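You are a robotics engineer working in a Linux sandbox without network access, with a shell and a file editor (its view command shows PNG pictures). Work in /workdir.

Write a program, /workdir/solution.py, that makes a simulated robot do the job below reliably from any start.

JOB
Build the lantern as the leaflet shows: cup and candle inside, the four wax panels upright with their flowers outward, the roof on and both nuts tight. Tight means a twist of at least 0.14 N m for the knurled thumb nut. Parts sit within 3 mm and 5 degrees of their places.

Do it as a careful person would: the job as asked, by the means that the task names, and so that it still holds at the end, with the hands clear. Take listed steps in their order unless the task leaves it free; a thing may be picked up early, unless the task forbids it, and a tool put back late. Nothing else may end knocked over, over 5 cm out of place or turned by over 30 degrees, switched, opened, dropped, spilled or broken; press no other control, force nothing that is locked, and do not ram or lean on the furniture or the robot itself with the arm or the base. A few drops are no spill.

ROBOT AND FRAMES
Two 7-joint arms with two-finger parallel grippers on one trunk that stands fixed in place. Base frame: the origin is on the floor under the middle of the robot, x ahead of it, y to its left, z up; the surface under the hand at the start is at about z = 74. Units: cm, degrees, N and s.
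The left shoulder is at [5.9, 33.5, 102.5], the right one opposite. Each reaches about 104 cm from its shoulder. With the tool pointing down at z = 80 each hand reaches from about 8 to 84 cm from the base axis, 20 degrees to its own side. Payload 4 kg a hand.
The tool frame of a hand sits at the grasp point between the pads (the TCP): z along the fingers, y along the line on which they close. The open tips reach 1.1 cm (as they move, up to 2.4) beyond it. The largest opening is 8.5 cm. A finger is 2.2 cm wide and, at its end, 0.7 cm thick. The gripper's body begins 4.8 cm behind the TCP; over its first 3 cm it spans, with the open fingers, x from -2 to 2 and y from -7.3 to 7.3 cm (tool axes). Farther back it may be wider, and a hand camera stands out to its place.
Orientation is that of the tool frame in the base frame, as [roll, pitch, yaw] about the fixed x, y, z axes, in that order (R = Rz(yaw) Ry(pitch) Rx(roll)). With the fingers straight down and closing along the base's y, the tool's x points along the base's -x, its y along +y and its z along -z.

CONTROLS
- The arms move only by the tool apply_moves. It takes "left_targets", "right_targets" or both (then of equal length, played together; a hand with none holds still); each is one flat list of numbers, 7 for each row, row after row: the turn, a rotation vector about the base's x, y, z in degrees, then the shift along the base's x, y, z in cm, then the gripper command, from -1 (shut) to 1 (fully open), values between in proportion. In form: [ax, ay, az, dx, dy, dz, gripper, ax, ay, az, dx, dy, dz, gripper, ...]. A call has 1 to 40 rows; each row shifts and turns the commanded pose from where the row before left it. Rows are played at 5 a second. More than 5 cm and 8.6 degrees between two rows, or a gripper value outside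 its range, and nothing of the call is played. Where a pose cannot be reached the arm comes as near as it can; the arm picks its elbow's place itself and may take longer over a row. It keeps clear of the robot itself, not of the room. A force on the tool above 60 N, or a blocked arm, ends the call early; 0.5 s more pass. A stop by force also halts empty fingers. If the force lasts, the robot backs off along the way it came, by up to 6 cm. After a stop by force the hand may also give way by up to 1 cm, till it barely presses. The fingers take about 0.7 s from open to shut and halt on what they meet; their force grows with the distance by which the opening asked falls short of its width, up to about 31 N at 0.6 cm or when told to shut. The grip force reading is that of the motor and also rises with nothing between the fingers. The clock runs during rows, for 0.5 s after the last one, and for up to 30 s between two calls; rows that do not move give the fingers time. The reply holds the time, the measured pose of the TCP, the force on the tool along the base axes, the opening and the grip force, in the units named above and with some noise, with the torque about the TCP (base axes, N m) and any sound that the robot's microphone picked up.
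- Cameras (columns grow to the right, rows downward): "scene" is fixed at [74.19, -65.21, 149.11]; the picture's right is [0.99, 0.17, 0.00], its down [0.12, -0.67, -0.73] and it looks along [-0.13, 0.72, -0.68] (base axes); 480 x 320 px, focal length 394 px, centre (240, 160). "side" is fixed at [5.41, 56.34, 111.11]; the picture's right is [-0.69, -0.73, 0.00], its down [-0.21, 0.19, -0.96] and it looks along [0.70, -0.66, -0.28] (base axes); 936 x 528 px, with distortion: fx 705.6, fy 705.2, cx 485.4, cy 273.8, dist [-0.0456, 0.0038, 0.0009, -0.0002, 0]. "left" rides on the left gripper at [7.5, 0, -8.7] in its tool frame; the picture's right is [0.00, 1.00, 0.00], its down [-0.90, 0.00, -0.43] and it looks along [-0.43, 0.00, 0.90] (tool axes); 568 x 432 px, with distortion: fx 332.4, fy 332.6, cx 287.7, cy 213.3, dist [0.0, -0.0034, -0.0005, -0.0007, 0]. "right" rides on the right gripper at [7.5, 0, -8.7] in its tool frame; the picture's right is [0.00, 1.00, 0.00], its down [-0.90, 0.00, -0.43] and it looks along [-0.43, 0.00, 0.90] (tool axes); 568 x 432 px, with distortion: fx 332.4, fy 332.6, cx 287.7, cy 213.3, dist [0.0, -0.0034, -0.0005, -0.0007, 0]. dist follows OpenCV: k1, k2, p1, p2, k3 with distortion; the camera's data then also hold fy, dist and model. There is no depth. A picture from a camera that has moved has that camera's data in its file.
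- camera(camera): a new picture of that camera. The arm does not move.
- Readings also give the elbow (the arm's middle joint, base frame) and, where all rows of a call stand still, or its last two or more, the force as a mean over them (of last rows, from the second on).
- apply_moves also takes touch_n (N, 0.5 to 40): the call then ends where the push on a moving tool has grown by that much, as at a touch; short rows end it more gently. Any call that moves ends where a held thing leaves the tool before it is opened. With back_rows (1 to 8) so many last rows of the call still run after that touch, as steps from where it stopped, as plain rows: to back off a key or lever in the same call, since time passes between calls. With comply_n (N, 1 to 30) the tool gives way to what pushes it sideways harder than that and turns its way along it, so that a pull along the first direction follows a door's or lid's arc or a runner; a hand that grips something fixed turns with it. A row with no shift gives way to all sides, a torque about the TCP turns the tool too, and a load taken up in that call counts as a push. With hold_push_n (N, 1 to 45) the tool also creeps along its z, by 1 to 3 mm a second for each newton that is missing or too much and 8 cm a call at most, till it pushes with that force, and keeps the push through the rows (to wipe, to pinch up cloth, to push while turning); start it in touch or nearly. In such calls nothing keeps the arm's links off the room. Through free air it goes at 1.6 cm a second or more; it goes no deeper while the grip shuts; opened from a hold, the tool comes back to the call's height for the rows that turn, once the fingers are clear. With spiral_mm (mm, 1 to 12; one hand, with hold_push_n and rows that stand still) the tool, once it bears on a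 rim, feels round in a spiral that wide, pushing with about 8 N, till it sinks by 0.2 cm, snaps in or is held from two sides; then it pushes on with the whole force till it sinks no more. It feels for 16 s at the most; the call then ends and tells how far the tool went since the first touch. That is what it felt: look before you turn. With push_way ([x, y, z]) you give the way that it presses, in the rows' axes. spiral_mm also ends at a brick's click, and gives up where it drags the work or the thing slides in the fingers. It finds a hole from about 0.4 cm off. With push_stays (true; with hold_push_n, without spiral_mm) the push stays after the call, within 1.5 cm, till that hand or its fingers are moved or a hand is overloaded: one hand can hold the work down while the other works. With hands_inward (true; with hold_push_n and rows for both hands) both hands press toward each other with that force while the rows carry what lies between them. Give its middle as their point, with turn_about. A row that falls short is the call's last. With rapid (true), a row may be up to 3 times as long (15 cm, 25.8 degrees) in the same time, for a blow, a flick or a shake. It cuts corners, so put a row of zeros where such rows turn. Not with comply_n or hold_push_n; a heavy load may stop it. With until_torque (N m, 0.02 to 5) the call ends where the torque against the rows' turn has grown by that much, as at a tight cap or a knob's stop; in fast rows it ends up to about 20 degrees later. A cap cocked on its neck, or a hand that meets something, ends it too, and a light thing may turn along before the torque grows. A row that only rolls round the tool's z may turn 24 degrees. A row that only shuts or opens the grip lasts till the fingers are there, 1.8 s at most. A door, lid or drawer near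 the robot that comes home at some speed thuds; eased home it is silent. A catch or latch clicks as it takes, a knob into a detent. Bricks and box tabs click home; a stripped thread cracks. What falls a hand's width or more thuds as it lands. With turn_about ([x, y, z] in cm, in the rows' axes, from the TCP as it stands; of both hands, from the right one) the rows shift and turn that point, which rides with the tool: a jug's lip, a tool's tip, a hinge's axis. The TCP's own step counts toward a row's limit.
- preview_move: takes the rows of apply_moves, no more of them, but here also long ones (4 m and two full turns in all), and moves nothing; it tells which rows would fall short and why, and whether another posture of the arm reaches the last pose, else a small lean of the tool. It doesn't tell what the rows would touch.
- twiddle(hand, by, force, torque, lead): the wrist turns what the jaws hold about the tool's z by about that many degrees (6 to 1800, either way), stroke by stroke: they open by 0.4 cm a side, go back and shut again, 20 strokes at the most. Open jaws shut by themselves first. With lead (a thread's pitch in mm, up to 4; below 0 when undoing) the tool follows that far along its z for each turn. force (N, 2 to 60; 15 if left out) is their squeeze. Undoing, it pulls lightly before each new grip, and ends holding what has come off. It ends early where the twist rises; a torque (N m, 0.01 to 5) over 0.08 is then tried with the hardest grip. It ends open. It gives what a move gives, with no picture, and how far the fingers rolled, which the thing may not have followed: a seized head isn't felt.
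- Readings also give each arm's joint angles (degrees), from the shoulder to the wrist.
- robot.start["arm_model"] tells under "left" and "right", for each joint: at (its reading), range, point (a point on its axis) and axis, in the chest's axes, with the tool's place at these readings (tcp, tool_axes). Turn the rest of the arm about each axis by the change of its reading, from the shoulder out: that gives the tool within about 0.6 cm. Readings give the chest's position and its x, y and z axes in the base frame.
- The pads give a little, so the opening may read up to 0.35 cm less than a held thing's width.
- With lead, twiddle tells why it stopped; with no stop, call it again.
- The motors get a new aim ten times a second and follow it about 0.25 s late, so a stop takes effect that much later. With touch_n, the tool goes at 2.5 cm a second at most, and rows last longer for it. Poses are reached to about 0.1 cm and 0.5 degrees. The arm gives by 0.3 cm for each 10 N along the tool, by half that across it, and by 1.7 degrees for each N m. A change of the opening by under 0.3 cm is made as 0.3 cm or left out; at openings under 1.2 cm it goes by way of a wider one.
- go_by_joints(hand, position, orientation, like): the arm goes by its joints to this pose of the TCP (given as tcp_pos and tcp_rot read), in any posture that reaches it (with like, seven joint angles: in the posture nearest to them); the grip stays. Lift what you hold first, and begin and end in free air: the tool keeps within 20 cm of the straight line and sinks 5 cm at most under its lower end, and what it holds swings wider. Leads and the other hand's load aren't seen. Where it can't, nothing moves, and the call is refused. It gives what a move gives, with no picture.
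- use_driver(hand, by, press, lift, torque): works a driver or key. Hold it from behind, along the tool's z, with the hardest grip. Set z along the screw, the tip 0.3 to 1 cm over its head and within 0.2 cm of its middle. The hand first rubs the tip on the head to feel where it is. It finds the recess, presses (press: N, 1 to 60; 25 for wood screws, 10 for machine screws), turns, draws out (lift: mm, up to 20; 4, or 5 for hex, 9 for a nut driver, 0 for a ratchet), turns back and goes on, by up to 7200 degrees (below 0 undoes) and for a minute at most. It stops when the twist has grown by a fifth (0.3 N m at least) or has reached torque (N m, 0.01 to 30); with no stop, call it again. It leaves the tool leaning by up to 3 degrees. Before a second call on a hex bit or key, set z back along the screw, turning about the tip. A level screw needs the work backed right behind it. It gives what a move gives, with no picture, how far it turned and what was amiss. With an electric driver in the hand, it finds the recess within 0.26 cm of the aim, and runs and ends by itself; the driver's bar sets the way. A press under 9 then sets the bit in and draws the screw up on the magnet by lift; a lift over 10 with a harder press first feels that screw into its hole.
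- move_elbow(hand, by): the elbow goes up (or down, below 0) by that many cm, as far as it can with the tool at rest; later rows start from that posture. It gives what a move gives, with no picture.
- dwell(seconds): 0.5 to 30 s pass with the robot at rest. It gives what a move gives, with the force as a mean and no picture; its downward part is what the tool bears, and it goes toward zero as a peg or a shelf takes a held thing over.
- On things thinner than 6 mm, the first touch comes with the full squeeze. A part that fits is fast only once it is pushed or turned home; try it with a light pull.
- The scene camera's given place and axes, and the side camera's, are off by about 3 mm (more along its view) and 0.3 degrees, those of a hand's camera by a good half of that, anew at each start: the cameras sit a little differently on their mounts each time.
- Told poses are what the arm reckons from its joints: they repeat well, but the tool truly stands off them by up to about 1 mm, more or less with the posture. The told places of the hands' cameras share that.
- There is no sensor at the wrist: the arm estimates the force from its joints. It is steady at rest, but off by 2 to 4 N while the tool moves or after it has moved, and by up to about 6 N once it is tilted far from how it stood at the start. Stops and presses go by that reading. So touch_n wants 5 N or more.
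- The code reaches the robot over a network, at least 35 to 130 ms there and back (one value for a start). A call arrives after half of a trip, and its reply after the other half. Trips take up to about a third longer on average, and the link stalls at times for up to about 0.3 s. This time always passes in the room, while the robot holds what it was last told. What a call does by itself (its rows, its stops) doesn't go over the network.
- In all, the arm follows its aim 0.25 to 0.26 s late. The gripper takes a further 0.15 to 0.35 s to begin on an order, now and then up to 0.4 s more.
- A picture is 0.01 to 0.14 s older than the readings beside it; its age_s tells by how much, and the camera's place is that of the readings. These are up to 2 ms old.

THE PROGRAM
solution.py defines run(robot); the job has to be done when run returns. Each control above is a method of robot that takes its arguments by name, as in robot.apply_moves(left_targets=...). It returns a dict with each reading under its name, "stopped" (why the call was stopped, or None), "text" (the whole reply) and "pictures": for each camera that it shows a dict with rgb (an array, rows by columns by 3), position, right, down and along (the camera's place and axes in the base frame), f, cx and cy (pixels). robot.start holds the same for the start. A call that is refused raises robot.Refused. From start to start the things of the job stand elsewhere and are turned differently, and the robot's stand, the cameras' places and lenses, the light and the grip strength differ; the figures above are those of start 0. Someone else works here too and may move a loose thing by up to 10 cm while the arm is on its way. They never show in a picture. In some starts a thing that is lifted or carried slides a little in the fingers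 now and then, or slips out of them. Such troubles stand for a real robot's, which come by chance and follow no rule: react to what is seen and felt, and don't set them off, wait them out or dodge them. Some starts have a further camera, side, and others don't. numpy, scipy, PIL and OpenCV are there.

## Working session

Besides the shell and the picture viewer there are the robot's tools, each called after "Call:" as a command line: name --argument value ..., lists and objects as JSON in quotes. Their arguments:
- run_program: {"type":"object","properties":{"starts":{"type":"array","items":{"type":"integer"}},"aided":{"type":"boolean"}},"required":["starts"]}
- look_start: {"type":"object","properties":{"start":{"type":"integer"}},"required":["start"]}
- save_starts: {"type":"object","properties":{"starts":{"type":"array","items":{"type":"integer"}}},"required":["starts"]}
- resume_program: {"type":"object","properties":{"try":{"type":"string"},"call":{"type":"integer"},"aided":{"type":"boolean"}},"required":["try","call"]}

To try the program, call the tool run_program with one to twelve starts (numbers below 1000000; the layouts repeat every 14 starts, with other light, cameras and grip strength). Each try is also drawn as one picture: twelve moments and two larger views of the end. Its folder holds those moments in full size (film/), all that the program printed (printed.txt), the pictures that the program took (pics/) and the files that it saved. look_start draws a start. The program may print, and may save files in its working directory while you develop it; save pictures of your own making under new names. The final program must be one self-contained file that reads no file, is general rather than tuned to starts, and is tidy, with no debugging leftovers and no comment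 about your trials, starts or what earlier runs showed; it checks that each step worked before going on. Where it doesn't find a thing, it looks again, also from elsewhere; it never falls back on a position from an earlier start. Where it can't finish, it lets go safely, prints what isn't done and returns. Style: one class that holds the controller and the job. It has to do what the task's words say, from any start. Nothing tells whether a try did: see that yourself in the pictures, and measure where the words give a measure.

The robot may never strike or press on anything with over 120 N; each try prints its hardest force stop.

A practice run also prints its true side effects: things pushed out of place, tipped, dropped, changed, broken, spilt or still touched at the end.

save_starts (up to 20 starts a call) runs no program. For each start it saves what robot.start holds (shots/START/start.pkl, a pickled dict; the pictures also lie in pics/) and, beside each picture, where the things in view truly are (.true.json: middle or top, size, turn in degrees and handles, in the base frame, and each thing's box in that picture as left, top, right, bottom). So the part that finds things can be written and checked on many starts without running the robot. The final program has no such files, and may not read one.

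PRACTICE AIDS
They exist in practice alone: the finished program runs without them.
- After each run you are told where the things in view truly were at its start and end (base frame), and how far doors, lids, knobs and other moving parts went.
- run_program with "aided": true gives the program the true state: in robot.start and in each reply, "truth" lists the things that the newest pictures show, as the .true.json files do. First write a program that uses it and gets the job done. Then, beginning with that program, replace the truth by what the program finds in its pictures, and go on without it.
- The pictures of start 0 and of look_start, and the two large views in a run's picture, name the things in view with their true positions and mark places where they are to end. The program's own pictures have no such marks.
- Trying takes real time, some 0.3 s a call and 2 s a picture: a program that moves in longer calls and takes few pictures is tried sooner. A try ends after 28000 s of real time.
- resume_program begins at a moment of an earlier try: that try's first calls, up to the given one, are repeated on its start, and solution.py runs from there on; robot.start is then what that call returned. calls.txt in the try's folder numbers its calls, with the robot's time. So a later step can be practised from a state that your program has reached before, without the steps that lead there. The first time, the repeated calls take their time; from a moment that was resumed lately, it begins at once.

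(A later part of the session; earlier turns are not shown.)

```bash
cd /workdir && cat src/a_vision.py
```

```text
"""Builds the wax panel lantern: cup, candle, four panels, roof and two thumb nuts.

Things are found by matching simple solid models to the pictures of the hand cameras.
Lengths are in cm, angles in degrees and forces in N; a pose is a 4 x 4 matrix.
"""
from itertools import chain, combinations, islice, product
from operator import attrgetter, itemgetter
from types import SimpleNamespace as Record

import cv2
import numpy as np
from numpy.linalg import inv, norm
from scipy.ndimage import binary_opening, gaussian_filter1d, label
from scipy.spatial import ConvexHull
from scipy.spatial.transform import Rotation

# ---------------------------------------------------------------- poses

UP = np.array([0.0, 0.0, 1.0])


def pose(place=(0, 0, 0), turn=(0, 0, 0)):
    """The pose with this origin and this rotation vector."""
    T = np.eye(4)
    T[:3, :3] = Rotation.from_rotvec(turn, degrees=True).as_matrix()
    T[:3, 3] = place
    return T


def put(T, points):
    return np.asarray(points, float) @ T[:3, :3].T + T[:3, 3]


def turn_of(T):
    return Rotation.from_matrix(T[:3, :3]).as_rotvec(degrees=True)


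def bearing(vector):
    return np.degrees(np.arctan2(vector[1], vector[0]))


def toward(angle):
    return np.array([np.cos(np.radians(angle)), np.sin(np.radians(angle)), 0.0])


def wrap(angle):
    return (angle + 180) % 360 - 180


def tilt_of(T):
    """The angle between a pose's z axis and the vertical."""
    return np.degrees(np.arccos(np.clip(T[2, 2], -1, 1)))


def downward(place, heading, lean=0.0):
    """A tool pose with the fingers down, the camera toward heading and the tips leaning that way."""
    return pose(place, heading * UP) @ pose(turn=(180, 0, 0)) @ pose(turn=(0, lean, 0))


# ---------------------------------------------------------------- solid models

TABLE, DARK, BRASS, RED, WAX, WOOD, UNKNOWN = range(7)
COLOURS = np.array([[115, 145, 168], [48, 49, 51], [150, 120, 35], [185, 55, 80],
                    [190, 185, 165], [130, 98, 62], [0, 0, 0]], np.float32)


def circle(radius, x=0.0, y=0.0, count=32):
    angles = np.arange(count) * 2 * np.pi / count
    return np.c_[x + radius * np.cos(angles), y + radius * np.sin(angles)]


def box(x0, x1, y0, y1):
    return np.array([[x0, y0], [x1, y0], [x1, y1], [x0, y1]], float)


def rounded(half_x, half_y, radius):
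    angles = np.radians(np.add.outer([0, 90, 180, 270], [0, 22.5, 45, 67.5, 90])).ravel()
    centres = np.repeat([[1, 1], [-1, 1], [-1, -1], [1, -1]], 5, 0) * [half_x - radius, half_y - radius]
    return centres + radius * np.c_[np.cos(angles), np.sin(angles)]


def at_height(points, z):
    return np.c_[points, np.full(len(points), z)]


def solid(foot, z0, z1, stuff, top=None):
    """A convex prism or frustum, as its face planes and its edges (two ends, two face normals)."""
    low, high = at_height(foot, z0), at_height(foot if top is None else top, z1)
    next_low, next_high = np.roll(low, -1, 0), np.roll(high, -1, 0)
    side = np.cross(next_low - low, high - low)
    side /= norm(side, axis=1)[:, None]
    side *= np.sign(np.sum(side * (low + high - (low + high).mean(0)), 1))[:, None]
    up = np.tile(UP, (len(low), 1))
    planes = np.r_[np.c_[side, np.sum(side * low, 1)], [[0, 0, -1, -z0], [0, 0, 1, z1]]]
    edges = np.concatenate([np.stack([low, next_low, side, -up], 1), np.stack([high, next_high, side, up], 1),
                            np.stack([low, high, side, np.roll(side, 1, 0)], 1)])
    return Record(planes=planes, edges=edges, first=np.array([0]), stuff=np.array([stuff]))


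def joined(*shapes):
    starts = np.cumsum([0] + [len(shape.planes) for shape in shapes])
    return Record(planes=np.concatenate([shape.planes for shape in shapes]),
                  edges=np.concatenate([shape.edges for shape in shapes]),
                  first=np.concatenate([shape.first + start for shape, start in zip(shapes, starts)]),
                  stuff=np.concatenate([shape.stuff for shape in shapes]))


def moved(shape, T):
    normals = shape.planes[:, :3] @ T[:3, :3].T
    edges = shape.edges @ T[:3, :3].T
    edges[:, :2] += T[:3, 3]
    return Record(planes=np.c_[normals, shape.planes[:, 3] + normals @ T[:3, 3]], edges=edges,
                  first=shape.first, stuff=shape.stuff)


def distance(shape, points):
    """A lower bound of each point's distance from the shape."""
    beyond = points @ shape.planes[:, :3].T - shape.planes[:, 3]
    return np.maximum.reduceat(beyond, shape.first, axis=-1).min(-1)


def cast(shape, eye, points):
    """Where the rays from the eye first meet the shape (1 is at the points), and what stuff they meet."""
    slope = (points - eye) @ shape.planes[:, :3].T
    slope[np.abs(slope) < 1e-9] = 1e-9
    way = (shape.planes[:, 3] - shape.planes[:, :3] @ eye) / slope
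    enter = np.maximum.reduceat(np.where(slope < 0, way, -np.inf), shape.first, 1)
    leave = np.minimum.reduceat(np.where(slope > 0, way, np.inf), shape.first, 1)
    enter[(enter > leave) | (enter < 0)] = np.inf
    first = enter.min(1)
    return first, np.where(np.isinf(first), TABLE, shape.stuff[enter.argmin(1)])


# ---------------------------------------------------------------- the kit

TABLE_Z = 74.0
WORK_MIDDLE, WORK_SPAN = (66, 0), 46     # the square in front of the robot in which things are looked for
BASE_TOP, POST_TOP, STUD_TOP = 1.4, 8.7, 10.0
RECESS_FLOOR, CUP_FLOOR, ROOF_PLATE = 0.9, 0.2, 0.3
GROOVE, POST = 4.4, 4.6      # from the frame's middle to a groove, and to the middle of a post
PANEL_HALF, PANEL_HEIGHT = 3.95, 7.2
SLOT_FLOOR, BLOCK_TOP = 0.6, 2.0
NUT_LEAD_IN = 0.4            # how far a nut sinks over its stud before the thread begins
SLOTS = (-7.2, -2.4, 2.4, 7.2)
CORNERS = np.array([[1, 1], [-1, 1], [-1, -1], [1, -1]])
STUDS = POST * CORNERS[::2]
STUD = joined(solid(circle(0.3, count=16), POST_TOP, STUD_TOP - 0.18, BRASS),
              solid(circle(0.3, count=16), STUD_TOP - 0.18, STUD_TOP, BRASS, circle(0.18, count=16)))
WALL = solid(box(-150, 150, 21, 100), 0, 150, UNKNOWN)      # behind the leaflet


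def frame_shape():
    sections = (box(4.0, 5.2, 4.0, 5.2), box(3.6, 4.01, 4.85, 5.2), box(4.85, 5.2, 3.6, 4.01), box(3.6, 4.1, 3.6, 4.1))
    return joined(solid(rounded(5.7, 5.7, 0.4), 0.12, BASE_TOP, DARK),
                  *[solid(section * corner, BASE_TOP, POST_TOP, DARK) for corner in CORNERS for section in sections],
                  *[moved(STUD, pose((x, y, 0))) for x, y in STUDS])


def square_ring(half_x, half_y, count=4):
    corners = CORNERS * [half_x, half_y]
    return np.concatenate([a + (b - a) * k / count for a, b in zip(corners, np.roll(corners, 1, 0))
                           for k in range(count)]).reshape(-1, 2)


def lined_up(x0, x1, y, count):
    return np.c_[np.linspace(x0, x1, count), np.full(count, y)]


# Each kind has a shape, its height, the turn after which it looks the same (0 if round), its radius on the
# table, and probes: points at one height that show a certain colour from every side.
KINDS = {
    'leaflet': Record(
        shape=joined(solid(box(-21, 21, 0, 19.5), 0, 26.5, UNKNOWN, box(-21, 21, 18.5, 19.5)), WALL),
        height=26.5, period=360, radius=21.0,
        probes=[('pale', 0.6, lined_up(-20, 20, 0.7, 15)), ('solid', 6.0, lined_up(-20, 20, 5.5, 9)),
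                ('solid', 0.0, lined_up(-19, 19, 9.0, 9)), ('free', 0.0, lined_up(-20, 20, -1.2, 15)),
                ('free', 0.0, np.array([[-22.5, 1.0], [22.5, 1.0], [-22.5, 4.0], [22.5, 4.0]]))]),
    'frame': Record(
        shape=frame_shape(), height=STUD_TOP, period=180, radius=8.0,
        probes=[('dark', 0.8, np.r_[square_ring(5.0, 5.0), circle(2.0, count=4)]),
                ('dark', 5.0, POST * CORNERS), ('dark', 7.8, POST * CORNERS), ('warm', 9.3, STUDS),
                ('free', 0.0, square_ring(7.0, 7.0))]),
    'block': Record(
        shape=joined(*[solid(box(-4.8, 4.8, y0, y1), 0, BLOCK_TOP, WOOD) for y0, y1 in
                       ((-9.2, -7.5), (-6.9, -2.7), (-2.1, 2.1), (2.7, 6.9), (7.5, 9.2))],
                     solid(box(-4.7, 4.7, -9.0, 9.0), 0, BLOCK_TOP - 0.02, DARK)),
        height=BLOCK_TOP, period=180, radius=10.4,
        probes=[('timber', 1.8, square_ring(4.3, 8.7, 6)),
                ('warm', 1.8, np.concatenate([lined_up(-3, 3, y, 3) for y in (-8.5, -4.8, 0, 4.8, 8.5)])),
                ('free', 0.0, square_ring(5.9, 10.3, 6))]),
    'roof': Record(
        shape=joined(solid(rounded(5.8, 5.8, 0.5), 0, ROOF_PLATE, DARK),
                     solid(circle(3.6), ROOF_PLATE, 1.8, DARK, circle(1.69)), solid(circle(1.69), 1.8, 4.3, DARK),
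                     solid(circle(1.75), 4.3, 4.6, BRASS), solid(circle(1.45), 4.3, 4.601, DARK)),
        height=4.6, period=90, radius=8.0,
        probes=[('dark', 0.2, square_ring(5.1, 5.1)), ('warm', 4.5, circle(1.6, count=12)),
                ('dark', 4.5, circle(0.5, count=4)), ('free', 0.0, square_ring(6.8, 6.8))]),
    'cup': Record(
        shape=solid(circle(2.2), 0, 2.2, BRASS), height=2.2, period=0, radius=2.2,
        probes=[('gold', 1.0, circle(0.9, count=6)), ('warm', 1.8, circle(1.8, count=10)),
                ('free', 0.0, circle(3.4, count=12))]),
    'candle': Record(
        shape=solid(circle(1.8), 0, 4.2, RED), height=5.4, period=0, radius=1.8,
        probes=[('red', 1.0, circle(1.2, count=8)), ('red', 4.0, circle(1.3, count=8)),
                ('free', 0.0, circle(3.2, count=12))]),
    'nut': Record(
        shape=joined(solid(circle(0.62), 0, 0.55, BRASS), solid(circle(1.03), 0.55, 1.55, BRASS),
                     solid(circle(1.03), 1.55, 1.7, BRASS, circle(0.9))),
        height=1.7, period=0, radius=1.05,
        probes=[('gold', 1.2, circle(0.3, count=3)), ('warm', 1.2, circle(0.7, count=6)),
                ('free', 0.0, circle(2.0, count=10)), ('free', 1.2, circle(1.7, count=10))]),
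    'panel': Record(
        shape=moved(solid(rounded(PANEL_HALF, 3.6, 0.08), -0.25, 0.25, WAX), pose((0, 0, 3.6), (90, 0, 0))),
        height=PANEL_HEIGHT, period=180, radius=4.0,
        probes=[('pale', 7.0, lined_up(-3.5, 3.5, 0, 8))]),
}


def fallen(kind, length, height, radius, probes=()):
    """A kind that lies a quarter turn back; tipping it toward its x brings the pose `tipped` upright."""
    tipped = pose((length / 2, 0, height / 2), (0, -90, 0))
    return Record(shape=moved(KINDS[kind].shape, tipped), height=height, period=360, radius=radius, probes=probes,
                  tipped=tipped)


# A part that has fallen over counts as a kind of its own. The wick tells which way a candle lies.
# An upturned nut shows its bore, and its side mirrors the table.
KINDS['toppled candle'] = fallen('candle', 4.2, 3.6, 3.0, [('timber', 1.8, lined_up(-3.1, -2.5, 0, 4))])
KINDS['toppled nut'] = fallen('nut', 1.7, 2.06, 1.3)
KINDS['upturned nut'] = Record(
    shape=joined(solid(circle(1.03), 0, 1.0, TABLE), solid(circle(1.04), 1.0, 1.05, BRASS),
                 solid(circle(0.62), 1.0, 1.7, BRASS), solid(circle(0.32), 1.0, 1.701, DARK)),
    height=1.7, period=0, radius=1.05, probes=(), tipped=pose((1.03, 0, 0.85), (0, -90, 0)))
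FALLEN = {'candle': ('toppled candle',), 'nut': ('toppled nut', 'upturned nut')}
LYING = tuple(chain(*FALLEN.values()))


def seats(place, quarters):
    return [pose(turn=90 * quarter * UP) @ pose(place) for quarter in quarters]


# How each part is held: its width between the pads, the heights of the finger tips and of the top of the hold
# above its foot, and where. How it is fitted: its seats in the frame, the turns about the vertical that a seat
# allows, the level in the frame at which it first meets its guide, how far short of its seat it may be let go,
# and how far off its seat it may then seem. A panel's flowers face its -y.
PARTS = {
    'frame': Record(width=1.6, tips=5.7, top=POST_TOP, holds=4.4 * CORNERS, headings=range(0, 360, 90)),
    'cup': Record(width=4.4, tips=0.8, top=2.2, holds=[(0, 0)], headings=range(0, 360, 15),
                  seats=seats((0, 0, RECESS_FLOOR), [0]), turns=(0, 90, 180, 270),
                  entry=BASE_TOP, short=0.28, leeway=0.45),
    'candle': Record(width=3.6, tips=2.4, top=4.2, holds=[(0, 0)], headings=range(0, 360, 15),
                     seats=seats((0, 0, RECESS_FLOOR + CUP_FLOOR), [0]), turns=(0, 90, 180, 270),
                     entry=RECESS_FLOOR + 2.2, short=0.9, leeway=0.55),
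    'panel': Record(width=0.5, tips=4.6, top=PANEL_HEIGHT, holds=[(0, 0)], headings=(0, 180),
                    seats=seats((0, -GROOVE, BASE_TOP), range(4)), turns=(0,),
                    entry=POST_TOP, short=1.0, leeway=0.3),
    'roof': Record(width=3.4, tips=2.3, top=4.6, holds=[(0, 0)], headings=range(0, 360, 15),
                   seats=seats((0, 0, POST_TOP), [0]), turns=(0, 180),
                   entry=STUD_TOP, short=0.3, leeway=0.35),
    'nut': Record(width=2.08, tips=0.5, top=1.6, holds=[(0, 0)], headings=range(0, 360, 15),
                  seats=seats((POST, POST, STUD_TOP - NUT_LEAD_IN), [0, 2]), turns=(0, 90, 180, 270),
                  entry=STUD_TOP, short=0.2, leeway=0.35),
    'toppled candle': Record(width=3.6, tips=0.8, top=3.6, holds=[(-0.2, 0)], headings=(0, 180)),
    'toppled nut': Record(width=1.9, tips=0.35, top=2.0, holds=[(-0.4, 0)], headings=range(0, 360, 90)),
    'upturned nut': Record(width=2.08, tips=0.33, top=1.2, holds=[(0, 0)], headings=range(0, 360, 30)),
}

# ---------------------------------------------------------------- the hand

CAMERA = pose((7.5, 0, -8.7)) @ pose(turn=(0, -25.48, 0)) @ pose(turn=(0, 0, 90))
FULL_OPENING = 8.5
PAD_LENGTH, PAD_HALF_WIDTH, PAD_THICKNESS = 3.75, 1.1, 0.7


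def tip_reach(opening):
    """How far the finger tips reach beyond the TCP; they advance as the linkage shuts."""
    return np.sqrt(32.66 - (opening / 2 - 0.5) ** 2) - 3.3


def pads_shape(opening):
    face = rounded(PAD_HALF_WIDTH, PAD_LENGTH / 2, 0.35)
    pad = solid(face, -PAD_THICKNESS / 2, PAD_THICKNESS / 2, DARK)
    y, z = (opening + PAD_THICKNESS) / 2, tip_reach(opening) - PAD_LENGTH / 2
    return joined(*[moved(pad, pose((0, side * y, z), (90, 0, 0))) for side in (-1, 1)])


def links_shape(opening):
    """A generous cover of the finger links behind the pads."""
    y, tip = opening / 2, tip_reach(opening)
    solids = []
    for side in ([1, -1], [1, 1]):
        solids += [solid(box(-0.9, 0.9, y + 0.6, y + 2.2) * side, tip - 3.5, tip - 0.1, UNKNOWN,
                         box(-0.9, 0.9, y + 0.6, y + 1.5) * side),
                   solid(box(-1.5, 1.5, y - 0.05, y + 2.4) * side, tip - 6.5, tip - 3.4, UNKNOWN),
                   solid(box(-2.0, 2.0, min(y + 0.3, 1.0), 7.5) * side, -8.0, tip - 4.4, UNKNOWN,
                         box(-2.0, 2.0, y + 0.3, y + 3.4) * side)]
    return joined(*solids)


def hand_balls(opening):
    """Balls (x, y, z, radius in the tool frame) that cover the gripper, its camera and the wrist."""
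    y, tip = opening / 2, tip_reach(opening)
    balls = [(x, y + 0.4, tip - back, 0.5) for x in (-0.65, 0.65) for back in (0.5, 1.5, 2.5, 3.5)]
    balls += [(0, y + 0.8, tip - back, 0.8) for back in (1.5, 2.8)]
< truncated lines 305-340 >
...e = np.moveaxis(cv2.GaussianBlur(rgb, (0, 0), 0.6), -1, 0)
    light = (red + green + blue) / COLOURS[TABLE].sum()
    warmth = (red - blue) / (red + blue + 20)
    yellow = (green - blue) / (green + blue + 20)
    free = ramp(light, 0.4, 0.52) * ramp(-warmth, 0.05, 0.1)
    warm, gold, dim = ramp(yellow, 0.06, 0.16), ramp(yellow, 0.24, 0.38), ramp(-light, -0.7, -0.52)
    pale = ramp(light, 0.6, 0.8) * ramp(warmth, -0.08, -0.03) * ramp(-warmth, -0.24, -0.17)
    return {'free': free, 'solid': 1 - free, 'warm': warm, 'pale': pale, 'gold': gold,
            'timber': np.maximum(warm, pale), 'blue': ramp(-warmth, 0.12, 0.165),
            'dark': dim * ramp(-warmth, -0.2, -0.1) * (1 - free),
            'red': ramp((red - green) / (red + green + 20), 0.15, 0.3) * ramp(-yellow, -0.08, 0.0)}


def make_view(picture, tool, mount, opening):
    """A hand camera's picture with its pose; mount corrects the camera's nominal place on the tool."""
    rgb = balanced(picture['rgb'])
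    return Record(rgb=rgb, tones=tones(rgb), maps=None, screens=[], T=tool @ CAMERA @ mount, tool=tool,
                  opening=opening, focal=np.array([picture['f'], picture.get('fy', picture['f'])]),
                  centre=np.array([picture['cx'], picture['cy']]) - 0.5, lens=picture.get('dist', np.zeros(5)))


def altered(view, **changes):
    return Record(**{**vars(view), 'maps': None, **changes})


def hand_in(view):
    return moved(joined(pads_shape(view.opening), links_shape(view.opening)), view.tool)


def project(view, points):
    local = (points - view.T[:3, 3]) @ view.T[:3, :3]
    depth = np.maximum(local[..., 2], 1e-3)
    x, y = np.clip(local[..., 0] / depth, -3, 3), np.clip(local[..., 1] / depth, -3, 3)
    k1, k2, p1, p2 = view.lens[:4]
    r2 = np.minimum(x * x + y * y, 2)
    scale = 1 + k1 * r2 + k2 * r2 * r2
    return np.stack([x * scale + 2 * p1 * x * y + p2 * (r2 + 2 * x * x),
                     y * scale + 2 * p2 * x * y + p1 * (r2 + 2 * y * y)], -1) * view.focal + view.centre


def sample(image, pixels):
    """The image's values at a two-dimensional array of pixel places; zero outside."""
    return cv2.remap(image, pixels.astype(np.float32), None, cv2.INTER_LINEAR)


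def maps_of(view):
    """The view's colour maps, blanked where the hand or a screening shape hides the table; 'seen' marks the rest."""
    if view.maps is None:
        height, width = view.rgb.shape[:2]
        columns, rows = np.meshgrid(np.arange(2, width, 4), np.arange(2, height, 4))
        rays = np.c_[(np.c_[columns.ravel(), rows.ravel()] - view.centre) / view.focal, np.ones(rows.size)]
        ways = [cast(shape, view.T[:3, 3], put(view.T, rays))[0] for shape in (hand_in(view), *view.screens)]
        clear = np.isinf(ways).all(0).reshape(rows.shape)
        seen = cv2.erode(cv2.resize(clear.astype(np.float32), (width, height)), np.ones((9, 9), np.uint8))
        view.maps = {name: fits * seen for name, fits in colour_maps(view.rgb).items()}
        view.maps['seen'] = seen
    return view.maps


def floor_grid(centre, span, step):
    """A square grid of points on the table."""
    axis = np.arange(-round(span / step), round(span / step) + 1) * step
    return np.stack(np.meshgrid(centre[0] + axis, centre[1] + axis, [TABLE_Z], indexing='ij'), -1)[:, :, 0]


def evidence(views, colour, points):
    """How well points fit a colour: free space needs one view that sees the table, a solid needs them all."""
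    pixels = [project(view, points) for view in views]
    fits = np.array([sample(maps_of(view)[colour], at) for view, at in zip(views, pixels)])
    seen = np.sum([sample(maps_of(view)['seen'], at) for view, at in zip(views, pixels)], 0)
    unseen = np.maximum(1 - seen, 0)
    return (fits.max(0) if colour == 'free' else fits.sum(0) / np.maximum(seen, 1)) + 0.35 * unseen


def likeness(views, kind, T):
    """How well a thing's own colours show where it would be in this pose, from 0 to 1."""
    return min((evidence(views, colour, put(T, at_height(points, z))[None]).mean()
                for colour, z, points in KINDS[kind].probes if colour != 'free'), default=0.0)


def table_outline(views):
    """The lines (x, y, offset) that bound the largest stretch of blue table in the views."""
    grid = floor_grid(WORK_MIDDLE, WORK_SPAN, 0.5)
    blue = cv2.blur(evidence(views, 'blue', grid), (3, 3)) > 0.55
    labels, _ = label(binary_opening(blue, np.ones((5, 5))))
    return ConvexHull(grid[labels == 1 + np.bincount(labels.ravel())[1:].argmax()][:, :2]).equations


def search(views, kind, centre, span, step=0.4):
    """The likeliest standing places of a kind of thing around a centre, as (score, pose), the best first."""
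    probes, period = KINDS[kind].probes, KINDS[kind].period
    border = int(max(norm(points, axis=1).max() for _, _, points in probes) / step) + 2
    grid = floor_grid(centre, span + border * step, step)
    layers = [evidence(views, colour, grid + z * UP).astype(np.float32) for colour, z, _ in probes]
    size = len(grid) - 2 * border
    best, best_yaw = np.zeros((size, size)), np.zeros((size, size))
    for yaw in np.arange(0, period or 1, 3 if kind == 'leaflet' else 5):
        score = 1.0
        for layer, (_, _, points) in zip(layers, probes):
            cells = np.round(points @ pose(turn=yaw * UP)[:2, :2].T / step).astype(int) + border
            score = score * (0.02 + sum(layer[i:i + size, j:j + size] for i, j in cells) / len(cells))
        best_yaw[score > best] = yaw
        best = np.maximum(best, score)
    best = cv2.GaussianBlur(best, (0, 0), 0.7) ** (1 / len(probes))
    places = grid[border:-border, border:-border]
    found = []
    for _ in range(5):
        cell = np.unravel_index(best.argmax(), best.shape)
        found.append((best[cell], pose(places[cell], best_yaw[cell] * UP)))
        best[norm(places - places[cell], axis=2) < max(2.0, 0.6 * KINDS[kind].radius)] = 0
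    return found


def outline(view, shape, around):
    """Visible points on the shape's edges where two stuffs meet in the picture."""
    eye = view.T[:3, 3]
    start, end, normal_a, normal_b = shape.edges.transpose(1, 0, 2)
    front_a, front_b = np.sum((eye - start) * normal_a, 1) > 0, np.sum((eye - start) * normal_b, 1) > 0
    shown = (front_a != front_b) | (front_a & (np.sum(normal_a * normal_b, 1) < 0.7))
    start, end = start[shown], end[shown]
    lengths = norm(project(view, start) - project(view, end), axis=1)
    counts = np.clip(np.round(lengths / 3), lengths > 0.5, 100).astype(int)
    edge = np.repeat(np.arange(len(counts)), counts)
    share = (np.arange(len(edge)) - np.repeat(np.cumsum(counts) - counts, counts) + 0.5) / counts[edge]
    points = start[edge] + (end - start)[edge] * share[:, None]
    across = np.cross((end - start)[edge], points - eye)
    across *= (norm(points - eye, axis=1) / norm(across, axis=1) / view.focal[0])[:, None]
    scene = joined(shape, *around)
    pixels = project(view, points)
    keep = np.all((pixels > 5) & (pixels < np.array(view.rgb.shape[1::-1]) - 6), 1)
    keep[keep] = cast(scene, eye, points[keep])[0] > 0.998
    points, across, pixels = points[keep], across[keep], pixels[keep]
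    far_a, a, b, far_b = [cast(scene, eye, points + k * across)[1] for k in (-2.5, -0.05, 0.05, 2.5)]
    keep = (a == far_a) & (b == far_b) & (a != b) & (a != UNKNOWN) & (b != UNKNOWN)
    keep &= norm(TONES[a] - TONES[b], axis=1) > 0.6
    normals = project(view, points + across) - pixels
    normals /= norm(normals, axis=1)[:, None]
    return Record(points=points[keep], pixels=pixels[keep], normals=normals[keep],
                  contrast=(TONES[b] - TONES[a])[keep])


def find_edges(view, line, reach):
    """For each outline point the nearest fitting edge in the picture, and whether there is one."""
    if not len(line.points):
        return line.pixels, np.zeros(0, bool)
    pitch = 0.25
    offsets = np.arange(-reach - 3, reach + 3.01, pitch)
    pixels = line.pixels[:, None] + offsets[:, None] * line.normals[:, None]
    index = np.arange(len(pixels))

    def slope(profiles, direction):
        along = np.einsum('ijk,ik->ij', profiles, direction) / (np.sum(direction ** 2, 1)[:, None] + 1e-6)
        return gaussian_filter1d(along, 0.7 / pitch, axis=1, order=1, mode='nearest') / pitch

    rough = slope(sample(view.tones, pixels), line.contrast)
    peaks = (rough >= np.roll(rough, 1, 1)) & (rough >= np.roll(rough, -1, 1)) & (np.abs(offsets) <= reach)
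    strength = rough * peaks * (1 - 0.4 * (offsets / reach) ** 2)
    peak = np.clip(strength.argmax(1), 8, len(offsets) - 9)
    colours = sample(view.rgb, pixels)
    fine = slope(colours, colours[index, peak + 7] - colours[index, peak - 7])
    top = np.where(np.abs(offsets - offsets[peak, None]) <= 1, fine, -np.inf).argmax(1)
    before, at, after = fine[index, top - 1], fine[index, top], fine[index, top + 1]
    shift = offsets[top] + pitch * np.clip(0.5 * (before - after) / np.minimum(before - 2 * at + after, -1e-9), -1, 1)
    return line.pixels + shift[:, None] * line.normals, strength.max(1) > 0.06


def align(trace, slack, reaches):
    """Finds the small motions (shift, turn) that lay outlines on the edges in their pictures.

    trace(*motions) lists (view, outline, locate), where locate(*other_motions) gives the outline's pixels.
    slack holds, for each motion, the expected sizes of its six components. Returns the motions as poses,
    the share of the outline that lies on edges, and the number of outline points.
    """
    def motions(x):
        return [pose(part[:3], part[3:]) for part in x.reshape(-1, 6)]

    slack = np.maximum(np.ravel(slack), 1e-4)
    x, units, support, count = np.zeros(len(slack)), np.eye(len(slack)), 0.0, 0
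    for reach in reaches:
        marks = [(line, locate, *find_edges(view, line, reach)) for view, line, locate in trace(*motions(x))]
        count = sum(len(line.points) for line, *_ in marks)
        if count < 8:
            return motions(x), 0.0, count

        def misses(x):
            tried = motions(x)
            return np.concatenate([np.sum((locate(*tried) - edges) * line.normals, 1)[found]
                                   for line, locate, edges, found in marks])

        miss = misses(x)
        change = np.stack([(misses(x + 1e-3 * unit) - miss) / 1e-3 for unit in units], 1) * slack
        for _ in range(4):
            weighted = change.T / (1 + (miss / (0.25 * reach)) ** 2) / max(0.25 * reach, 0.8) ** 2
            x = x - slack * np.linalg.solve(weighted @ change + units, weighted @ miss + x / slack)
            miss = misses(x)
        support = np.sum(np.exp(-miss ** 2 / 2)) / count
    return motions(x), support, count


def fit(views, shape, T, slack, around=(), pivot=None, reaches=(12, 6, 3, 2)):
    """Refines a shape's pose. slack is in the axes of pivot (the pose itself if left out)."""
    pivot = T if pivot is None else pivot
    local = inv(pivot) @ T

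    def trace(motion):
        for view in views:
            line = outline(view, moved(shape, pivot @ motion @ local), [hand_in(view), *around])
            points = put(inv(pivot @ motion), line.points)
            yield view, line, lambda other, v=view, p=points: project(v, put(pivot @ other, p))

    (motion,), support, count = align(trace, [slack], reaches)
    return Record(T=pivot @ motion @ local, support=support, count=count)


def best_fit(views, shape, starts, slack, around, pivot=None):
    return max((fit(views, shape, T, slack, around, pivot) for T in starts), key=attrgetter('support'))


def fit_posture(views, kind, T, around):
    """Whether a part near this pose stands or how it has fallen, as its kind and its fit."""
    ranked = []
    for posture in (kind, *FALLEN[kind]):
        for yaw in range(0, KINDS[posture].period or 1, 30):
            match = fit(views, KINDS[posture].shape, T @ pose(turn=yaw * UP), (1, 1, 0, 0, 0, 15), around)
            mark = likeness(views, posture, match.T) if posture != kind else 0
            ranked.append((match.support + max(mark - 0.3, 0), posture, match))
    return max(ranked, key=itemgetter(0))[1:]


def fit_mount(views, shape, T, slack, around=()):
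    """How a camera truly sits on its hand, from views of a shape whose own pose has this slack."""
    def trace(mount, motion):
        for view in views:
            line = outline(altered(view, T=view.T @ mount), moved(shape, T @ motion), [hand_in(view), *around])
            points = put(inv(T @ motion), line.points)
            yield view, line, lambda a, b, v=view, p=points: project(v, put(v.T @ inv(a) @ inv(v.T) @ T @ b, p))

    (mount, motion), support, _ = align(trace, [(0.2, 0.2, 0.3, 0.25, 0.25, 0.25), slack], (14, 8, 4, 2, 2))
    return Record(mount=mount, T=T @ motion, support=support)


def panel_slide(view, T):
    """How far a held panel is below this pose. Seen edge-on, it ends at the first step in colour past the pads."""
    corners = put(inv(view.tool) @ T, [(x, 0, PANEL_HEIGHT) for x in (-PANEL_HALF, PANEL_HALF)])
    x, _, depth = min(corners, key=itemgetter(0))
    depths = tip_reach(view.opening) - np.arange(0.6, 3.3, 0.02)
    strip = np.stack(np.meshgrid(x, np.linspace(-0.15, 0.15, 9), depths), -1)[:, 0]
    profile = tones(sample(view.rgb, project(view, put(view.tool, strip))).mean(0)) * [0.5, 3, 0.5]
    steps = norm(gaussian_filter1d(profile, 4.5, 0, 1, mode='nearest'), axis=1)
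    clear = np.flatnonzero(steps > 0.028)
    return depths[clear[0] + steps[clear[0]:clear[0] + 20].argmax()] - depth if len(clear) else 0.0


def flower_share(views, T, side, around):
    """How much of a panel's face (side is -1 or 1 along its y) is coloured, and how many pixels show it."""
    xs, zs = np.meshgrid(np.linspace(-2.8, 2.8, 15), np.linspace(3.6, 6.2, 8))
    points = put(T, np.c_[xs.ravel(), np.full(xs.size, 0.26 * side), zs.ravel()])
    coloured = area = 0.0
    for view in views:
        eye = view.T[:3, 3]
        rays = eye - points
        facing = side * rays @ T[:3, 1] / norm(rays, axis=1)
        pixels = project(view, points)[None]
        shown = (facing > 0.2) & (sample(maps_of(view)['seen'], pixels)[0] > 0.9)
        shown &= cast(joined(*around), eye, points)[0] > 0.99
        weight = shown * 0.15 * facing * (view.focal[0] / norm(rays, axis=1)) ** 2
        red, green, blue = np.log(sample(view.rgb, pixels)[0] + 12).T
        coloured += weight @ ((red - green > 0.2) | (blue - green > 0.15))
        area += weight.sum()
    return coloured / max(area, 1), area


def spot_contrast(view, points, inner, outer):
    """For each point of a level face, how much the colour within inner differs from the ring at outer."""
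    def colours(radius):
        ring = points[:, None] + at_height(circle(radius, count=8), 0)
        return sample(view.rgb, project(view, ring))

    seen = sample(maps_of(view)['seen'], project(view, points)[None])[0] > 0.9
    return seen * norm(colours(inner).mean(1) - np.median(colours(outer), 1), axis=1)
```

```bash
cd /workdir && sed -n 300,345p src/a_vision.py
```

```text
def hand_balls(opening):
    """Balls (x, y, z, radius in the tool frame) that cover the gripper, its camera and the wrist."""
    y, tip = opening / 2, tip_reach(opening)
    balls = [(x, y + 0.4, tip - back, 0.5) for x in (-0.65, 0.65) for back in (0.5, 1.5, 2.5, 3.5)]
    balls += [(0, y + 0.8, tip - back, 0.8) for back in (1.5, 2.8)]
    balls += [(0, y + 1.3, tip - 4.7, 1.5), (0, min(y + 2.4, 5.6), tip - 6.3, 2.0), (0, 2.2, -6.6, 2.1),
              (0, 4.9, -8.3, 2.0), (5.5, 2.5, -17.5, 2.6)]
    balls += [(x, -y, z, radius) for x, y, z, radius in balls]
    balls += [(0, 0, -z, 4.6) for z in (11, 14.5, 18, 22, 26, 30)] + [(7.9, 0, -9.8, 2.2), (5, 0, -11.5, 1.8)]
    return np.array(balls)


# ---------------------------------------------------------------- pictures

def ramp(value, low, high):
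    return np.clip((value - low) / (high - low), 0, 1)


def tones(rgb):
    """Lightness, yellowness and redness, in which the stuffs differ whatever the shade."""
    log = np.log(np.maximum(rgb, 0) + 12)
    red, green, blue = np.moveaxis(log, -1, 0)
    return np.stack([log.mean(-1), np.minimum(red + green - 2 * blue, 1.0), np.minimum(2 * (red - green), 1.0)], -1)


TONES = tones(COLOURS)


def balanced(rgb):
    """The picture scaled so that the table, its bluest wide area, has the usual colour."""
    rgb = rgb.astype(np.float32)
    pixels = cv2.blur(rgb, (5, 5))[::4, ::4].reshape(-1, 3)
    pixels = pixels[pixels[:, 2] > 0.6 * np.percentile(pixels[:, 2], 80)]
    blueness = (pixels[:, 2] - pixels[:, 0]) / (pixels[:, 2] + pixels[:, 0] + 1)
    table = np.median(pixels[blueness >= np.percentile(blueness, 65)], 0)
    return rgb * (COLOURS[TABLE] / np.maximum(table, 1))


def colour_maps(rgb):
    """For each colour name, how well each pixel fits it, from 0 to 1."""
    red, green, blue = np.moveaxis(cv2.GaussianBlur(rgb, (0, 0), 0.6), -1, 0)
    light = (red + green + blue) / COLOURS[TABLE].sum()
    warmth = (red - blue) / (red + blue + 20)
    yellow = (green - blue) / (green + blue + 20)
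    free = ramp(light, 0.4, 0.52) * ramp(-warmth, 0.05, 0.1)
    warm, gold, dim = ramp(yellow, 0.06, 0.16), ramp(yellow, 0.24, 0.38), ramp(-light, -0.7, -0.52)
```

```bash
cd /workdir && sed -n 1,440p src/b_job.py
```

```text
# ---------------------------------------------------------------- the controller and the job

HANDS = ('left', 'right')
WRIST = 30.95           # from the TCP back to the wrist's centre
ARM_REACH = 72.0        # from the shoulder to the wrist's centre, short of a straight arm
WORK_REACH = 69.3       # the same seen from above, with the hand upright over the frame
HAND_ROOM = 20.0        # between the hands
HIGH = 106.0            # a height of the TCP at which the hand passes over everything
FINGER_PLAY = 0.8       # between a pad and a part as the hand comes down
TOUCH = 7.0             # the rise in force that counts as a touch
NUT_PITCH = 1.0         # mm
SNUG, TIGHT = 0.15, 0.22    # N m; the job asks for 0.14
NUDGES = ((0, 0), (0, 0), (0.12, 0), (-0.12, 0), (0, 0.12), (0, -0.12))     # of the aim, try after try
LEANS = range(-20, 70, 10)      # of the hand, to reach things that are far off or close to others
TIPPING_LEAN = 55       # of the hand that takes a fallen part; it sets it down leaning the other way
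SETBACKS = 12           # after so many the job is given up
PANELS = ('panel 1', 'panel 2', 'panel 3', 'panel 4')
NUTS = ('nut 1', 'nut 2')
STEPS = (('cup',), ('candle',), PANELS, ('roof',), NUTS)

# Where the hands look from, in rounds: the distance and bearing from the shoulder, and the lean.
LOOKOUTS = ({'left': ((50, -23, 12), (70, -18, 25)), 'right': ((52, 22, 12), (76, 15, 25))},
            {'left': ((48, -48, 5), (56, -4, 15), (76, -32, 32)), 'right': ((46, 45, 5), (62, -3, 20), (74, 30, 32))})

# By what carries a thing: how far it may stray from where it is thought to be, and the poses to try first.
STRAYS = {None: Record(slack=(0.7, 0.7, 0, 0, 0, 3), starts=[pose()]),
          'block': Record(slack=(0.5, 0.2, 0, 1.5, 0, 1), starts=[pose(turn=(lean, 0, 0)) for lean in (0, -4, 4)]),
          'frame': Record(slack=(0.2, 0.2, 0.3, 1.5, 1.5, 1), starts=[pose(z * UP) for z in (0, 0.6, 1.2)])}


class Trouble(Exception):
    """A step did not go as it should."""


def kind_of(name):
    return name.rstrip(' 1234')


def other_hand(hand):
    return HANDS[1 - HANDS.index(hand)]


def raised(T, height):
    return pose(height * UP) @ T


def drawn_back(tool, way):
    return tool @ pose((0, 0, -way))


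def straight(start, goal, pace, swing=0.0):
    """Poses from one to another, pace cm apart at most; swing is their turn about the vertical."""
    shift = (goal - start)[:3, 3]
    rest = turn_of(pose(turn=-swing * UP) @ goal @ inv(start))
    count = int(np.ceil(max(norm(shift) / pace, (abs(swing) + norm(rest)) / min(8.0, 8.0 * pace), 1)))
    return [pose(start[:3, 3] + share * shift, share * swing * UP) @ pose(turn=share * rest) @ pose(-start[:3, 3])
            @ start for share in np.linspace(0, 1, count + 1)]


def footprint(kind):
    """Points that cover the place which a kind of part takes on the table."""
    rim = square_ring(5.8, 5.8, 8) if kind in ('frame', 'roof') else circle(KINDS[kind].radius, count=12)
    return at_height(np.r_[rim, 0.66 * rim, 0.33 * rim], 0)


def rise_over(kind, seat):
    """How high above its seat a part is carried."""
    return max(PARTS[kind].entry, POST_TOP) + 2.0 - seat[2, 3]


def cheapest(ways):
    return min(ways, key=itemgetter(0))


class LanternBuilder:
    def __init__(self, robot):
        self.robot = robot
        self.readings = dict(robot.start)
        chest = np.array(robot.start['chest position'])
        self.shoulder = {hand: chest + robot.start['arm_model'][hand]['point'][1] for hand in HANDS}
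        self.home = {hand: downward((*(self.shoulder[hand][:2] + (41, 0)), HIGH - 2), 0) for hand in HANDS}
        self.finger_order = {hand: 1.0 for hand in HANDS}
        self.mount = {}         # hand: the correction of its camera's told pose
        self.calibrated = set()     # the hands whose correction was refined over the frame
        self.things = {}        # name: what carries it (None, a hand or a thing) and its pose on that
        self.origin = {}        # kind: the same for the place outside the frame from which one was last taken
        self.table = None       # the lines that bound the table
        self.tried = []         # the grips tried so far
        self.done = []

    # ------------------------------------------------------------ the arms

    def order(self, control, **arguments):
        """Calls a control, keeps its readings and tells why it stopped, if it did."""
        reply = getattr(self.robot, control)(**arguments)
        self.readings.update(reply)
        return reply['stopped']

    def tool(self, hand):
        T = pose(self.readings[hand + '_tcp_pos'])
        T[:3, :3] = Rotation.from_euler('xyz', self.readings[hand + '_tcp_rot'], degrees=True).as_matrix()
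        return T

    def opening(self, hand):
        return self.readings[hand + '_gripper_width']

    def azimuth(self, hand, T):
        return bearing(T[:3, 3] - self.shoulder[hand])

    def spin(self, hand, T):
        """About how far the last joint is turned in a pose."""
        return wrap(bearing(T[:3, 0]) - self.azimuth(hand, T))

    def swing(self, hand, start, goal, joint=0.0):
        """The turn about the vertical between two poses that the last joint, now about there, allows."""
        spin = joint + wrap(self.spin(hand, start) - joint)
        return self.spin(hand, goal) - spin + wrap(self.azimuth(hand, goal) - self.azimuth(hand, start))

    def span(self, hand, T):
        return norm(T[:2, 3] - self.shoulder[hand][:2])

    def to_wrist(self, hand, T):
        return T[:3, 3] - WRIST * T[:3, 2] - self.shoulder[hand]

    def reaches(self, hand, *poses):
        """Whether a hand gets to these poses while the other one waits."""
        waiting = self.home[other_hand(hand)][:2, 3]
        return all(36 < norm(self.to_wrist(hand, T)) <= ARM_REACH and norm(T[:2, 3] - waiting) > HAND_ROOM
                   for T in poses)

    def crew(self, T, radius=0.0):
        """The hands that can work all round a place, out to a radius."""
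        return {hand for hand in HANDS if 35 + radius < self.span(hand, T) < WORK_REACH - radius
                and norm((T - self.home[other_hand(hand)])[:2, 3]) > HAND_ROOM + radius}

    def within_reach(self, hand, T):
        """The pose, drawn in toward the shoulder if it lies too far out."""
        wrist = self.to_wrist(hand, T)
        excess = norm(wrist[:2]) - np.sqrt((ARM_REACH + 0.4) ** 2 - wrist[2] ** 2)
        return pose(-max(excess, 0) * toward(bearing(wrist))) @ T

    def rows(self, hand, *ways):
        """The rows that lead through ways of poses."""
        return [[*turn_of(after @ inv(before)), *(after - before)[:3, 3], self.finger_order[hand]]
                for way in ways for before, after in zip(way, way[1:])]

    def still(self, hand):
        return [[0.0] * 6 + [self.finger_order[hand]]]

    def play(self, hand, rows, **options):
        """Plays rows and tells whether a touch that was asked for ended them."""
        for first in range(0, len(rows), 40):
            targets = [float(number) for row in rows[first:first + 40] for number in row]
            stopped = self.order('apply_moves', **{hand + '_targets': targets}, **options)
            name = self.load(hand)
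            if name and self.opening(hand) < PARTS[kind_of(name)].width - 0.35:
                del self.things[name]
                raise Trouble(f'the {name} slipped out of the fingers')
            if stopped and 'touch_n' in options:
                return True
            if stopped:
                raise Trouble(stopped)
        return False

    def move(self, hand, goal, pace=2.0, **options):
        return self.play(hand, self.rows(hand, straight(self.tool(hand), goal, pace)), **options)

    def feel(self, hand, way, force=TOUCH):
        """Goes along a way of (pose, pace) until something resists; tells whether it did."""
        starts = [self.tool(hand)] + [T for T, _ in way]
        lines = [straight(start, goal, pace) for start, (goal, pace) in zip(starts, way)]
        return self.play(hand, self.rows(hand, *lines), touch_n=force)

    def set_fingers(self, hand, opening):
        order = min(2 * opening / FULL_OPENING - 1, 1.0)
        if order != self.finger_order[hand]:
            self.finger_order[hand] = order
            self.play(hand, self.still(hand))

    def travel(self, hand, goal, level=None):
        """Goes up to a level, over to the goal and down, turning the way that the last joint allows."""
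        start, goal = self.tool(hand), self.within_reach(hand, goal)
        level = self.free_level(hand) if level is None else level
        up, over = [self.within_reach(hand, raised(T, max(level - T[2, 3], 0))) for T in (start, goal)]
        joint = self.readings[hand + '_joint angles'][6] * (1 if hand == 'right' else -1)
        across = [self.within_reach(hand, T) for T in straight(up, over, 3.5, self.swing(hand, up, over, joint))]
        self.play(hand, self.rows(hand, straight(start, up, 2.5), across, straight(over, goal, 2.5)) + self.still(hand))
        if norm(self.tool(hand)[:3, 3] - goal[:3, 3]) > 2:
            raise Trouble(f'the {hand} hand did not get where it was sent')

    def approach(self, hand, goal, point=(0, 0, 0)):
        """Comes to a pose along the fingers, in steps that take out the arm's error at a point of the tool.

        Tells whether it got there without touching anything.
        """
        way = 0.8
        touched = self.feel(hand, [(drawn_back(goal, way), 0.5)], TOUCH + 1)
        for step in (0.4, 0.4, 0.0, 0.0):
            error = put(drawn_back(goal, way), point) - put(self.tool(hand), point)
            if touched or (step == 0 and norm(error[:2]) < 0.07):
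                break
            row = [0, 0, 0, *(0.6 * error + step * goal[:3, 2]), self.finger_order[hand]]
            touched = self.play(hand, [row], touch_n=TOUCH + 1)
            way -= step
        return not touched

    def park(self, hand):
        """Puts a hand aside with its elbow up, where it is out of the other hand's way."""
        home = self.home[hand]
        if norm(self.tool(hand)[:3, 3] - home[:3, 3]) > 1:
            self.travel(hand, home)
        if abs(self.readings[hand + '_joint angles'][2]) > 10:
            self.order('go_by_joints', hand=hand, position=home[:3, 3].tolist(), orientation=[180.0, 0.0, 0.0],
                       like=[0.0, 15.0, 0.0, 90.0, 0.0, 75.0, 0.0])

    def park_both(self):
        for hand in sorted(HANDS, key=lambda hand: abs(self.tool(hand)[1, 3])):
            self.park(hand)

    # ------------------------------------------------------------ what is known of the things

    def where(self, name):
        if name is None:
            return np.eye(4)
        if name in HANDS:
            return self.tool(name)
        if name not in self.things:
            raise Trouble(f'the {name} was not found')
        return self.where(self.things[name].carrier) @ self.things[name].local

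    def record(self, name, T, carrier=None):
        self.things[name] = Record(carrier=carrier, local=inv(self.where(carrier)) @ T)

    def carried_by(self, carrier):
        return [name for name, thing in self.things.items() if thing.carrier == carrier]

    def load(self, hand):
        return next(iter(self.carried_by(hand)), None)

    def shapes(self, *but):
        return [moved(KINDS[kind_of(name)].shape, self.where(name)) for name in self.things if name not in but]

    def next_parts(self):
        """The parts of the first step that is not finished."""
        return next(filter(None, ([name for name in step if name not in self.done] for step in STEPS)), [])

    def on_stud(self, name):
        thing = self.things[name]
        return name in NUTS and thing.carrier == 'frame' and norm(STUDS - thing.local[:2, 3], axis=1).min() < 0.4

    def top_of(self, name):
        return self.where(name)[2, 3] + KINDS[kind_of(name)].height

    def free_height(self, load):
        """How high above the table a load passes over the other things."""
        tops = [self.top_of(name) - TABLE_Z for name in self.things if name not in (load, 'leaflet')]
        return max([STUD_TOP, *tops]) + 2.0

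    def free_level(self, hand):
        """The height of the TCP at which the hand and its load pass over the things on the table."""
        load = self.load(hand)
        below = self.tool(hand)[2, 3] - self.where(load)[2, 3] if load else 2.5
        return TABLE_Z + self.free_height(load) + below

    def clearance(self, tool, opening, obstacles):
        balls = hand_balls(opening)
        return np.min(distance(obstacles, put(tool, balls[:, :3])) - balls[:, 3])

    # ------------------------------------------------------------ looking

    def look(self, hand):
        picture = self.robot.camera(camera=hand)['pictures'][hand]
        return make_view(picture, self.tool(hand), self.mount.get(hand, np.eye(4)), self.opening(hand))

    def look_around(self, hand, T):
        """Views of a place on the table from three sides."""
        views = []
        self.park(other_hand(hand))
        for spin in (-120, 0, 120):
            self.travel(hand, downward((*T[:2, 3], TABLE_Z + 17), self.azimuth(hand, T) + spin))
            self.set_fingers(hand, FULL_OPENING)
            views.append(self.look(hand))
        return views

    def calibrate_roughly(self, views):
        """Finds how a hand's camera sits on its mount from where the pads show, and corrects the views."""
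        match = max((fit_mount([view], pads_shape(view.opening), view.tool, np.zeros(6)) for view in views),
                    key=attrgetter('support'))
        mount = match.mount if match.support > 0.5 else pose()
        for view in views:
            view.T = view.T @ mount
        return mount

    def calibrate(self, hand):
        """Refines how a hand's camera sits on its mount, by looking at the frame."""
        frame = self.where('frame')
        views = self.look_around(hand, frame)
        match = fit_mount(views, KINDS['frame'].shape, frame, STRAYS[None].slack, self.shapes('frame'))
        if match.support < 0.55:
            raise Trouble('the frame is no longer where it was')
        self.mount[hand] = self.mount[hand] @ match.mount
        self.calibrated.add(hand)
        self.record('frame', match.T)

    def sight(self, views, name, least=0.45):
        """Refines a thing's pose and tells whether it shows about where it is thought to be."""
        kind, carrier = KINDS[kind_of(name)], self.things[name].carrier
        slack = np.array(STRAYS[carrier].slack) * [1, 1, 1, 1, 1, kind.period > 0]
        starts = [self.where(name) @ start for start in STRAYS[carrier].starts]
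        match = best_fit(views, kind.shape, starts, slack, self.shapes(name))
        if match.support >= least:
            self.record(name, match.T, carrier)
        return match.support >= least

    def likely_places(self, views, name, least):
        """The places on the table that look like a thing and are not taken by another, the best first."""
        others = self.shapes(name, *self.carried_by(name))
        return [T for score, T in search(views, kind_of(name), WORK_MIDDLE, WORK_SPAN)
                if score > least and not (others and distance(joined(*others), put(T, [UP]))[0] < 0.7)]

    def find_on_table(self, views, name):
        """Searches the whole table for a thing that stands on it and tells whether it is there."""
        known = dict(self.things)
        for T in self.likely_places(views, name, 0.92 if name == 'leaflet' else 0.73):
            flipped = name in known and known[name].local[:3, 0] @ T[:3, 0] < 0
            self.record(name, T @ pose(turn=180 * flipped * UP))
            if name == 'leaflet' or self.sight(views, name, 0.3):
                return True
        self.things = known
        return False

    def find_dropped(self, views, name):
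        """Looks from close by for a part that may have fallen over, and tells whether it is there."""
        kind, around = kind_of(name), self.shapes()
        for T in self.likely_places(views, name, 0.5)[:3]:
            hand = min(HANDS, key=lambda hand: self.span(hand, T))
            close = [altered(view, screens=around) for view in self.look_around(hand, T)]
            place = search(close, kind, T[:2, 3], 4, 0.2)[0][1][:3, 3]
            posture, match = fit_posture(close, kind, pose(place, self.azimuth(hand, T) * UP), around)
            if match.support > 0.4:
                self.record(name.replace(kind, posture), match.T)
                return True
        return False

    def find_in_frame(self, views, name):
        """Looks for a part at its free seats in the frame."""
        for seat in self.free_seats(name, turns=[0]):
            self.record(name, self.where('frame') @ seat, 'frame')
            if self.sight(views, name) and likeness(views, kind_of(name), self.where(name)) > 0.55:
                return
            del self.things[name]

    def find_panels(self, views, names):
        """Finds the panels that stand in the block."""
        names = iter(names)
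        for y in SLOTS:
            poses = [self.where('block') @ pose((0, y, SLOT_FLOOR)) @ lean for lean in STRAYS['block'].starts]
            shares = np.round([likeness(views, 'panel', T) for T in poses], 1)
            if shares.max() > 0.6 and (name := next(names, None)):
                self.record(name, poses[shares.argmax()], 'block')

    def face_panel(self, views, name):
        """Turns what is known of a panel to agree with the side that has the flowers; tells whether that shows."""
        T = self.where(name)
        (front, front_area), (back, back_area) = [flower_share(views, T, side, self.shapes(name)) for side in (-1, 1)]
        if max(front_area, back_area) < 100:
            return False
        if (front < 0.08) if front_area > back_area else (back > 0.08):
            self.record(name, T @ pose(turn=180 * UP), self.things[name].carrier)
        return True

    def take_stock(self, views):
        """Finds the things anew, except the parts that are fitted, and tells whether none is missing."""
        self.things = {name: self.things[name] for name in ('frame', *self.done) if self.done}
        if not self.find_on_table(views, 'frame'):
            return False
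        names = [name for name in ('leaflet', 'block', 'roof', 'cup', 'candle', *NUTS) if name not in self.done]
        panels = [name for name in PANELS if name not in self.done]
        handled = [name for name in self.next_parts() if kind_of(name) in self.origin]
        toppling = [name for name in handled if kind_of(name) in FALLEN]
        beside = [altered(view, screens=self.shapes()) for view in views]
        for name in names:
            if name not in toppling:
                self.find_on_table(beside, name)
        if 'block' in self.things:
            self.find_panels(views, panels)
        for name in handled:
            if name not in self.things and not (name in toppling and self.find_dropped(beside, name)):
                self.find_in_frame(views, name)
        for name in panels:
            if name in self.things and not self.face_panel(views, name):
                del self.things[name]
        return len(self.things) == 1 + len(self.done + names + panels)

    def survey(self):
        """Looks over the table from above, from more places if something is not found."""
        views = []
        self.park_both()
        for lookouts in LOOKOUTS:
            for hand, places in lookouts.items():
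                self.park(other_hand(hand))
                self.set_fingers(hand, FULL_OPENING)
                for reach, angle, lean in places:
                    place = self.shoulder[hand] + reach * toward(angle)
                    self.travel(hand, downward((*place[:2], HIGH), angle, lean), HIGH)
                    views.append(self.look(hand))
                if hand not in self.mount:
                    self.mount[hand] = self.calibrate_roughly(views[-len(places):])
            if self.take_stock(views):
                break
        self.table = table_outline(views)

    def check_load(self, view, hand):
        """Measures how the load sits between the pads, in which it may have slid down or twisted."""
        name, pads = self.load(hand), self.tool(hand) @ pose((0, 0, 1.2))
        kind, T, around = kind_of(name), self.where(name), self.shapes(name)
        shape, turn = KINDS[kind].shape, {'panel': 0.2, 'roof': 3.0}.get(kind, 0.0)
        slack = (0.05, 0.05, 0, 0.2, 1.5, turn) if kind == 'panel' else (0.2, 0.1, 0, 0.3, 1, turn)
        if kind == 'panel':
            T = fit([view], shape, T, slack, around, pads).T
            slide = panel_slide(view, T)
        else:
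            starts = [raised(T, -drop) for drop in (0, 0.6, 1.2)]
            slide = T[2, 3] - best_fit([view], shape, starts, (0, 0.1, 0.5, 0, 0, turn), around, pads).T[2, 3]
        match = fit([view], shape, raised(T, -slide if abs(slide) > 0.2 else 0), slack, around, pads)
        if match.support < 0.4:
            raise Trouble(f'the {name} does not sit right in the fingers')
        self.record(name, match.T, hand)

    def inspect(self, hand, name, seat):
        """Checks from two places that a part which was just let go sits in its seat."""
        tool, middle = self.tool(hand), self.where('frame')[:3, 3]
        side = np.sign(tool[:3, 1] @ (middle + toward(self.azimuth(hand, tool) + 180) - tool[:3, 3]))
        views = [self.look(hand)]
        self.travel(hand, raised(tool @ pose((0, 8 * side, 0)), max(self.free_level(hand) - tool[2, 3], 0)))
        views.append(self.look(hand))
        self.sight_carrier(views, 'frame')
        if not self.sight(views, name, 0.35):
```

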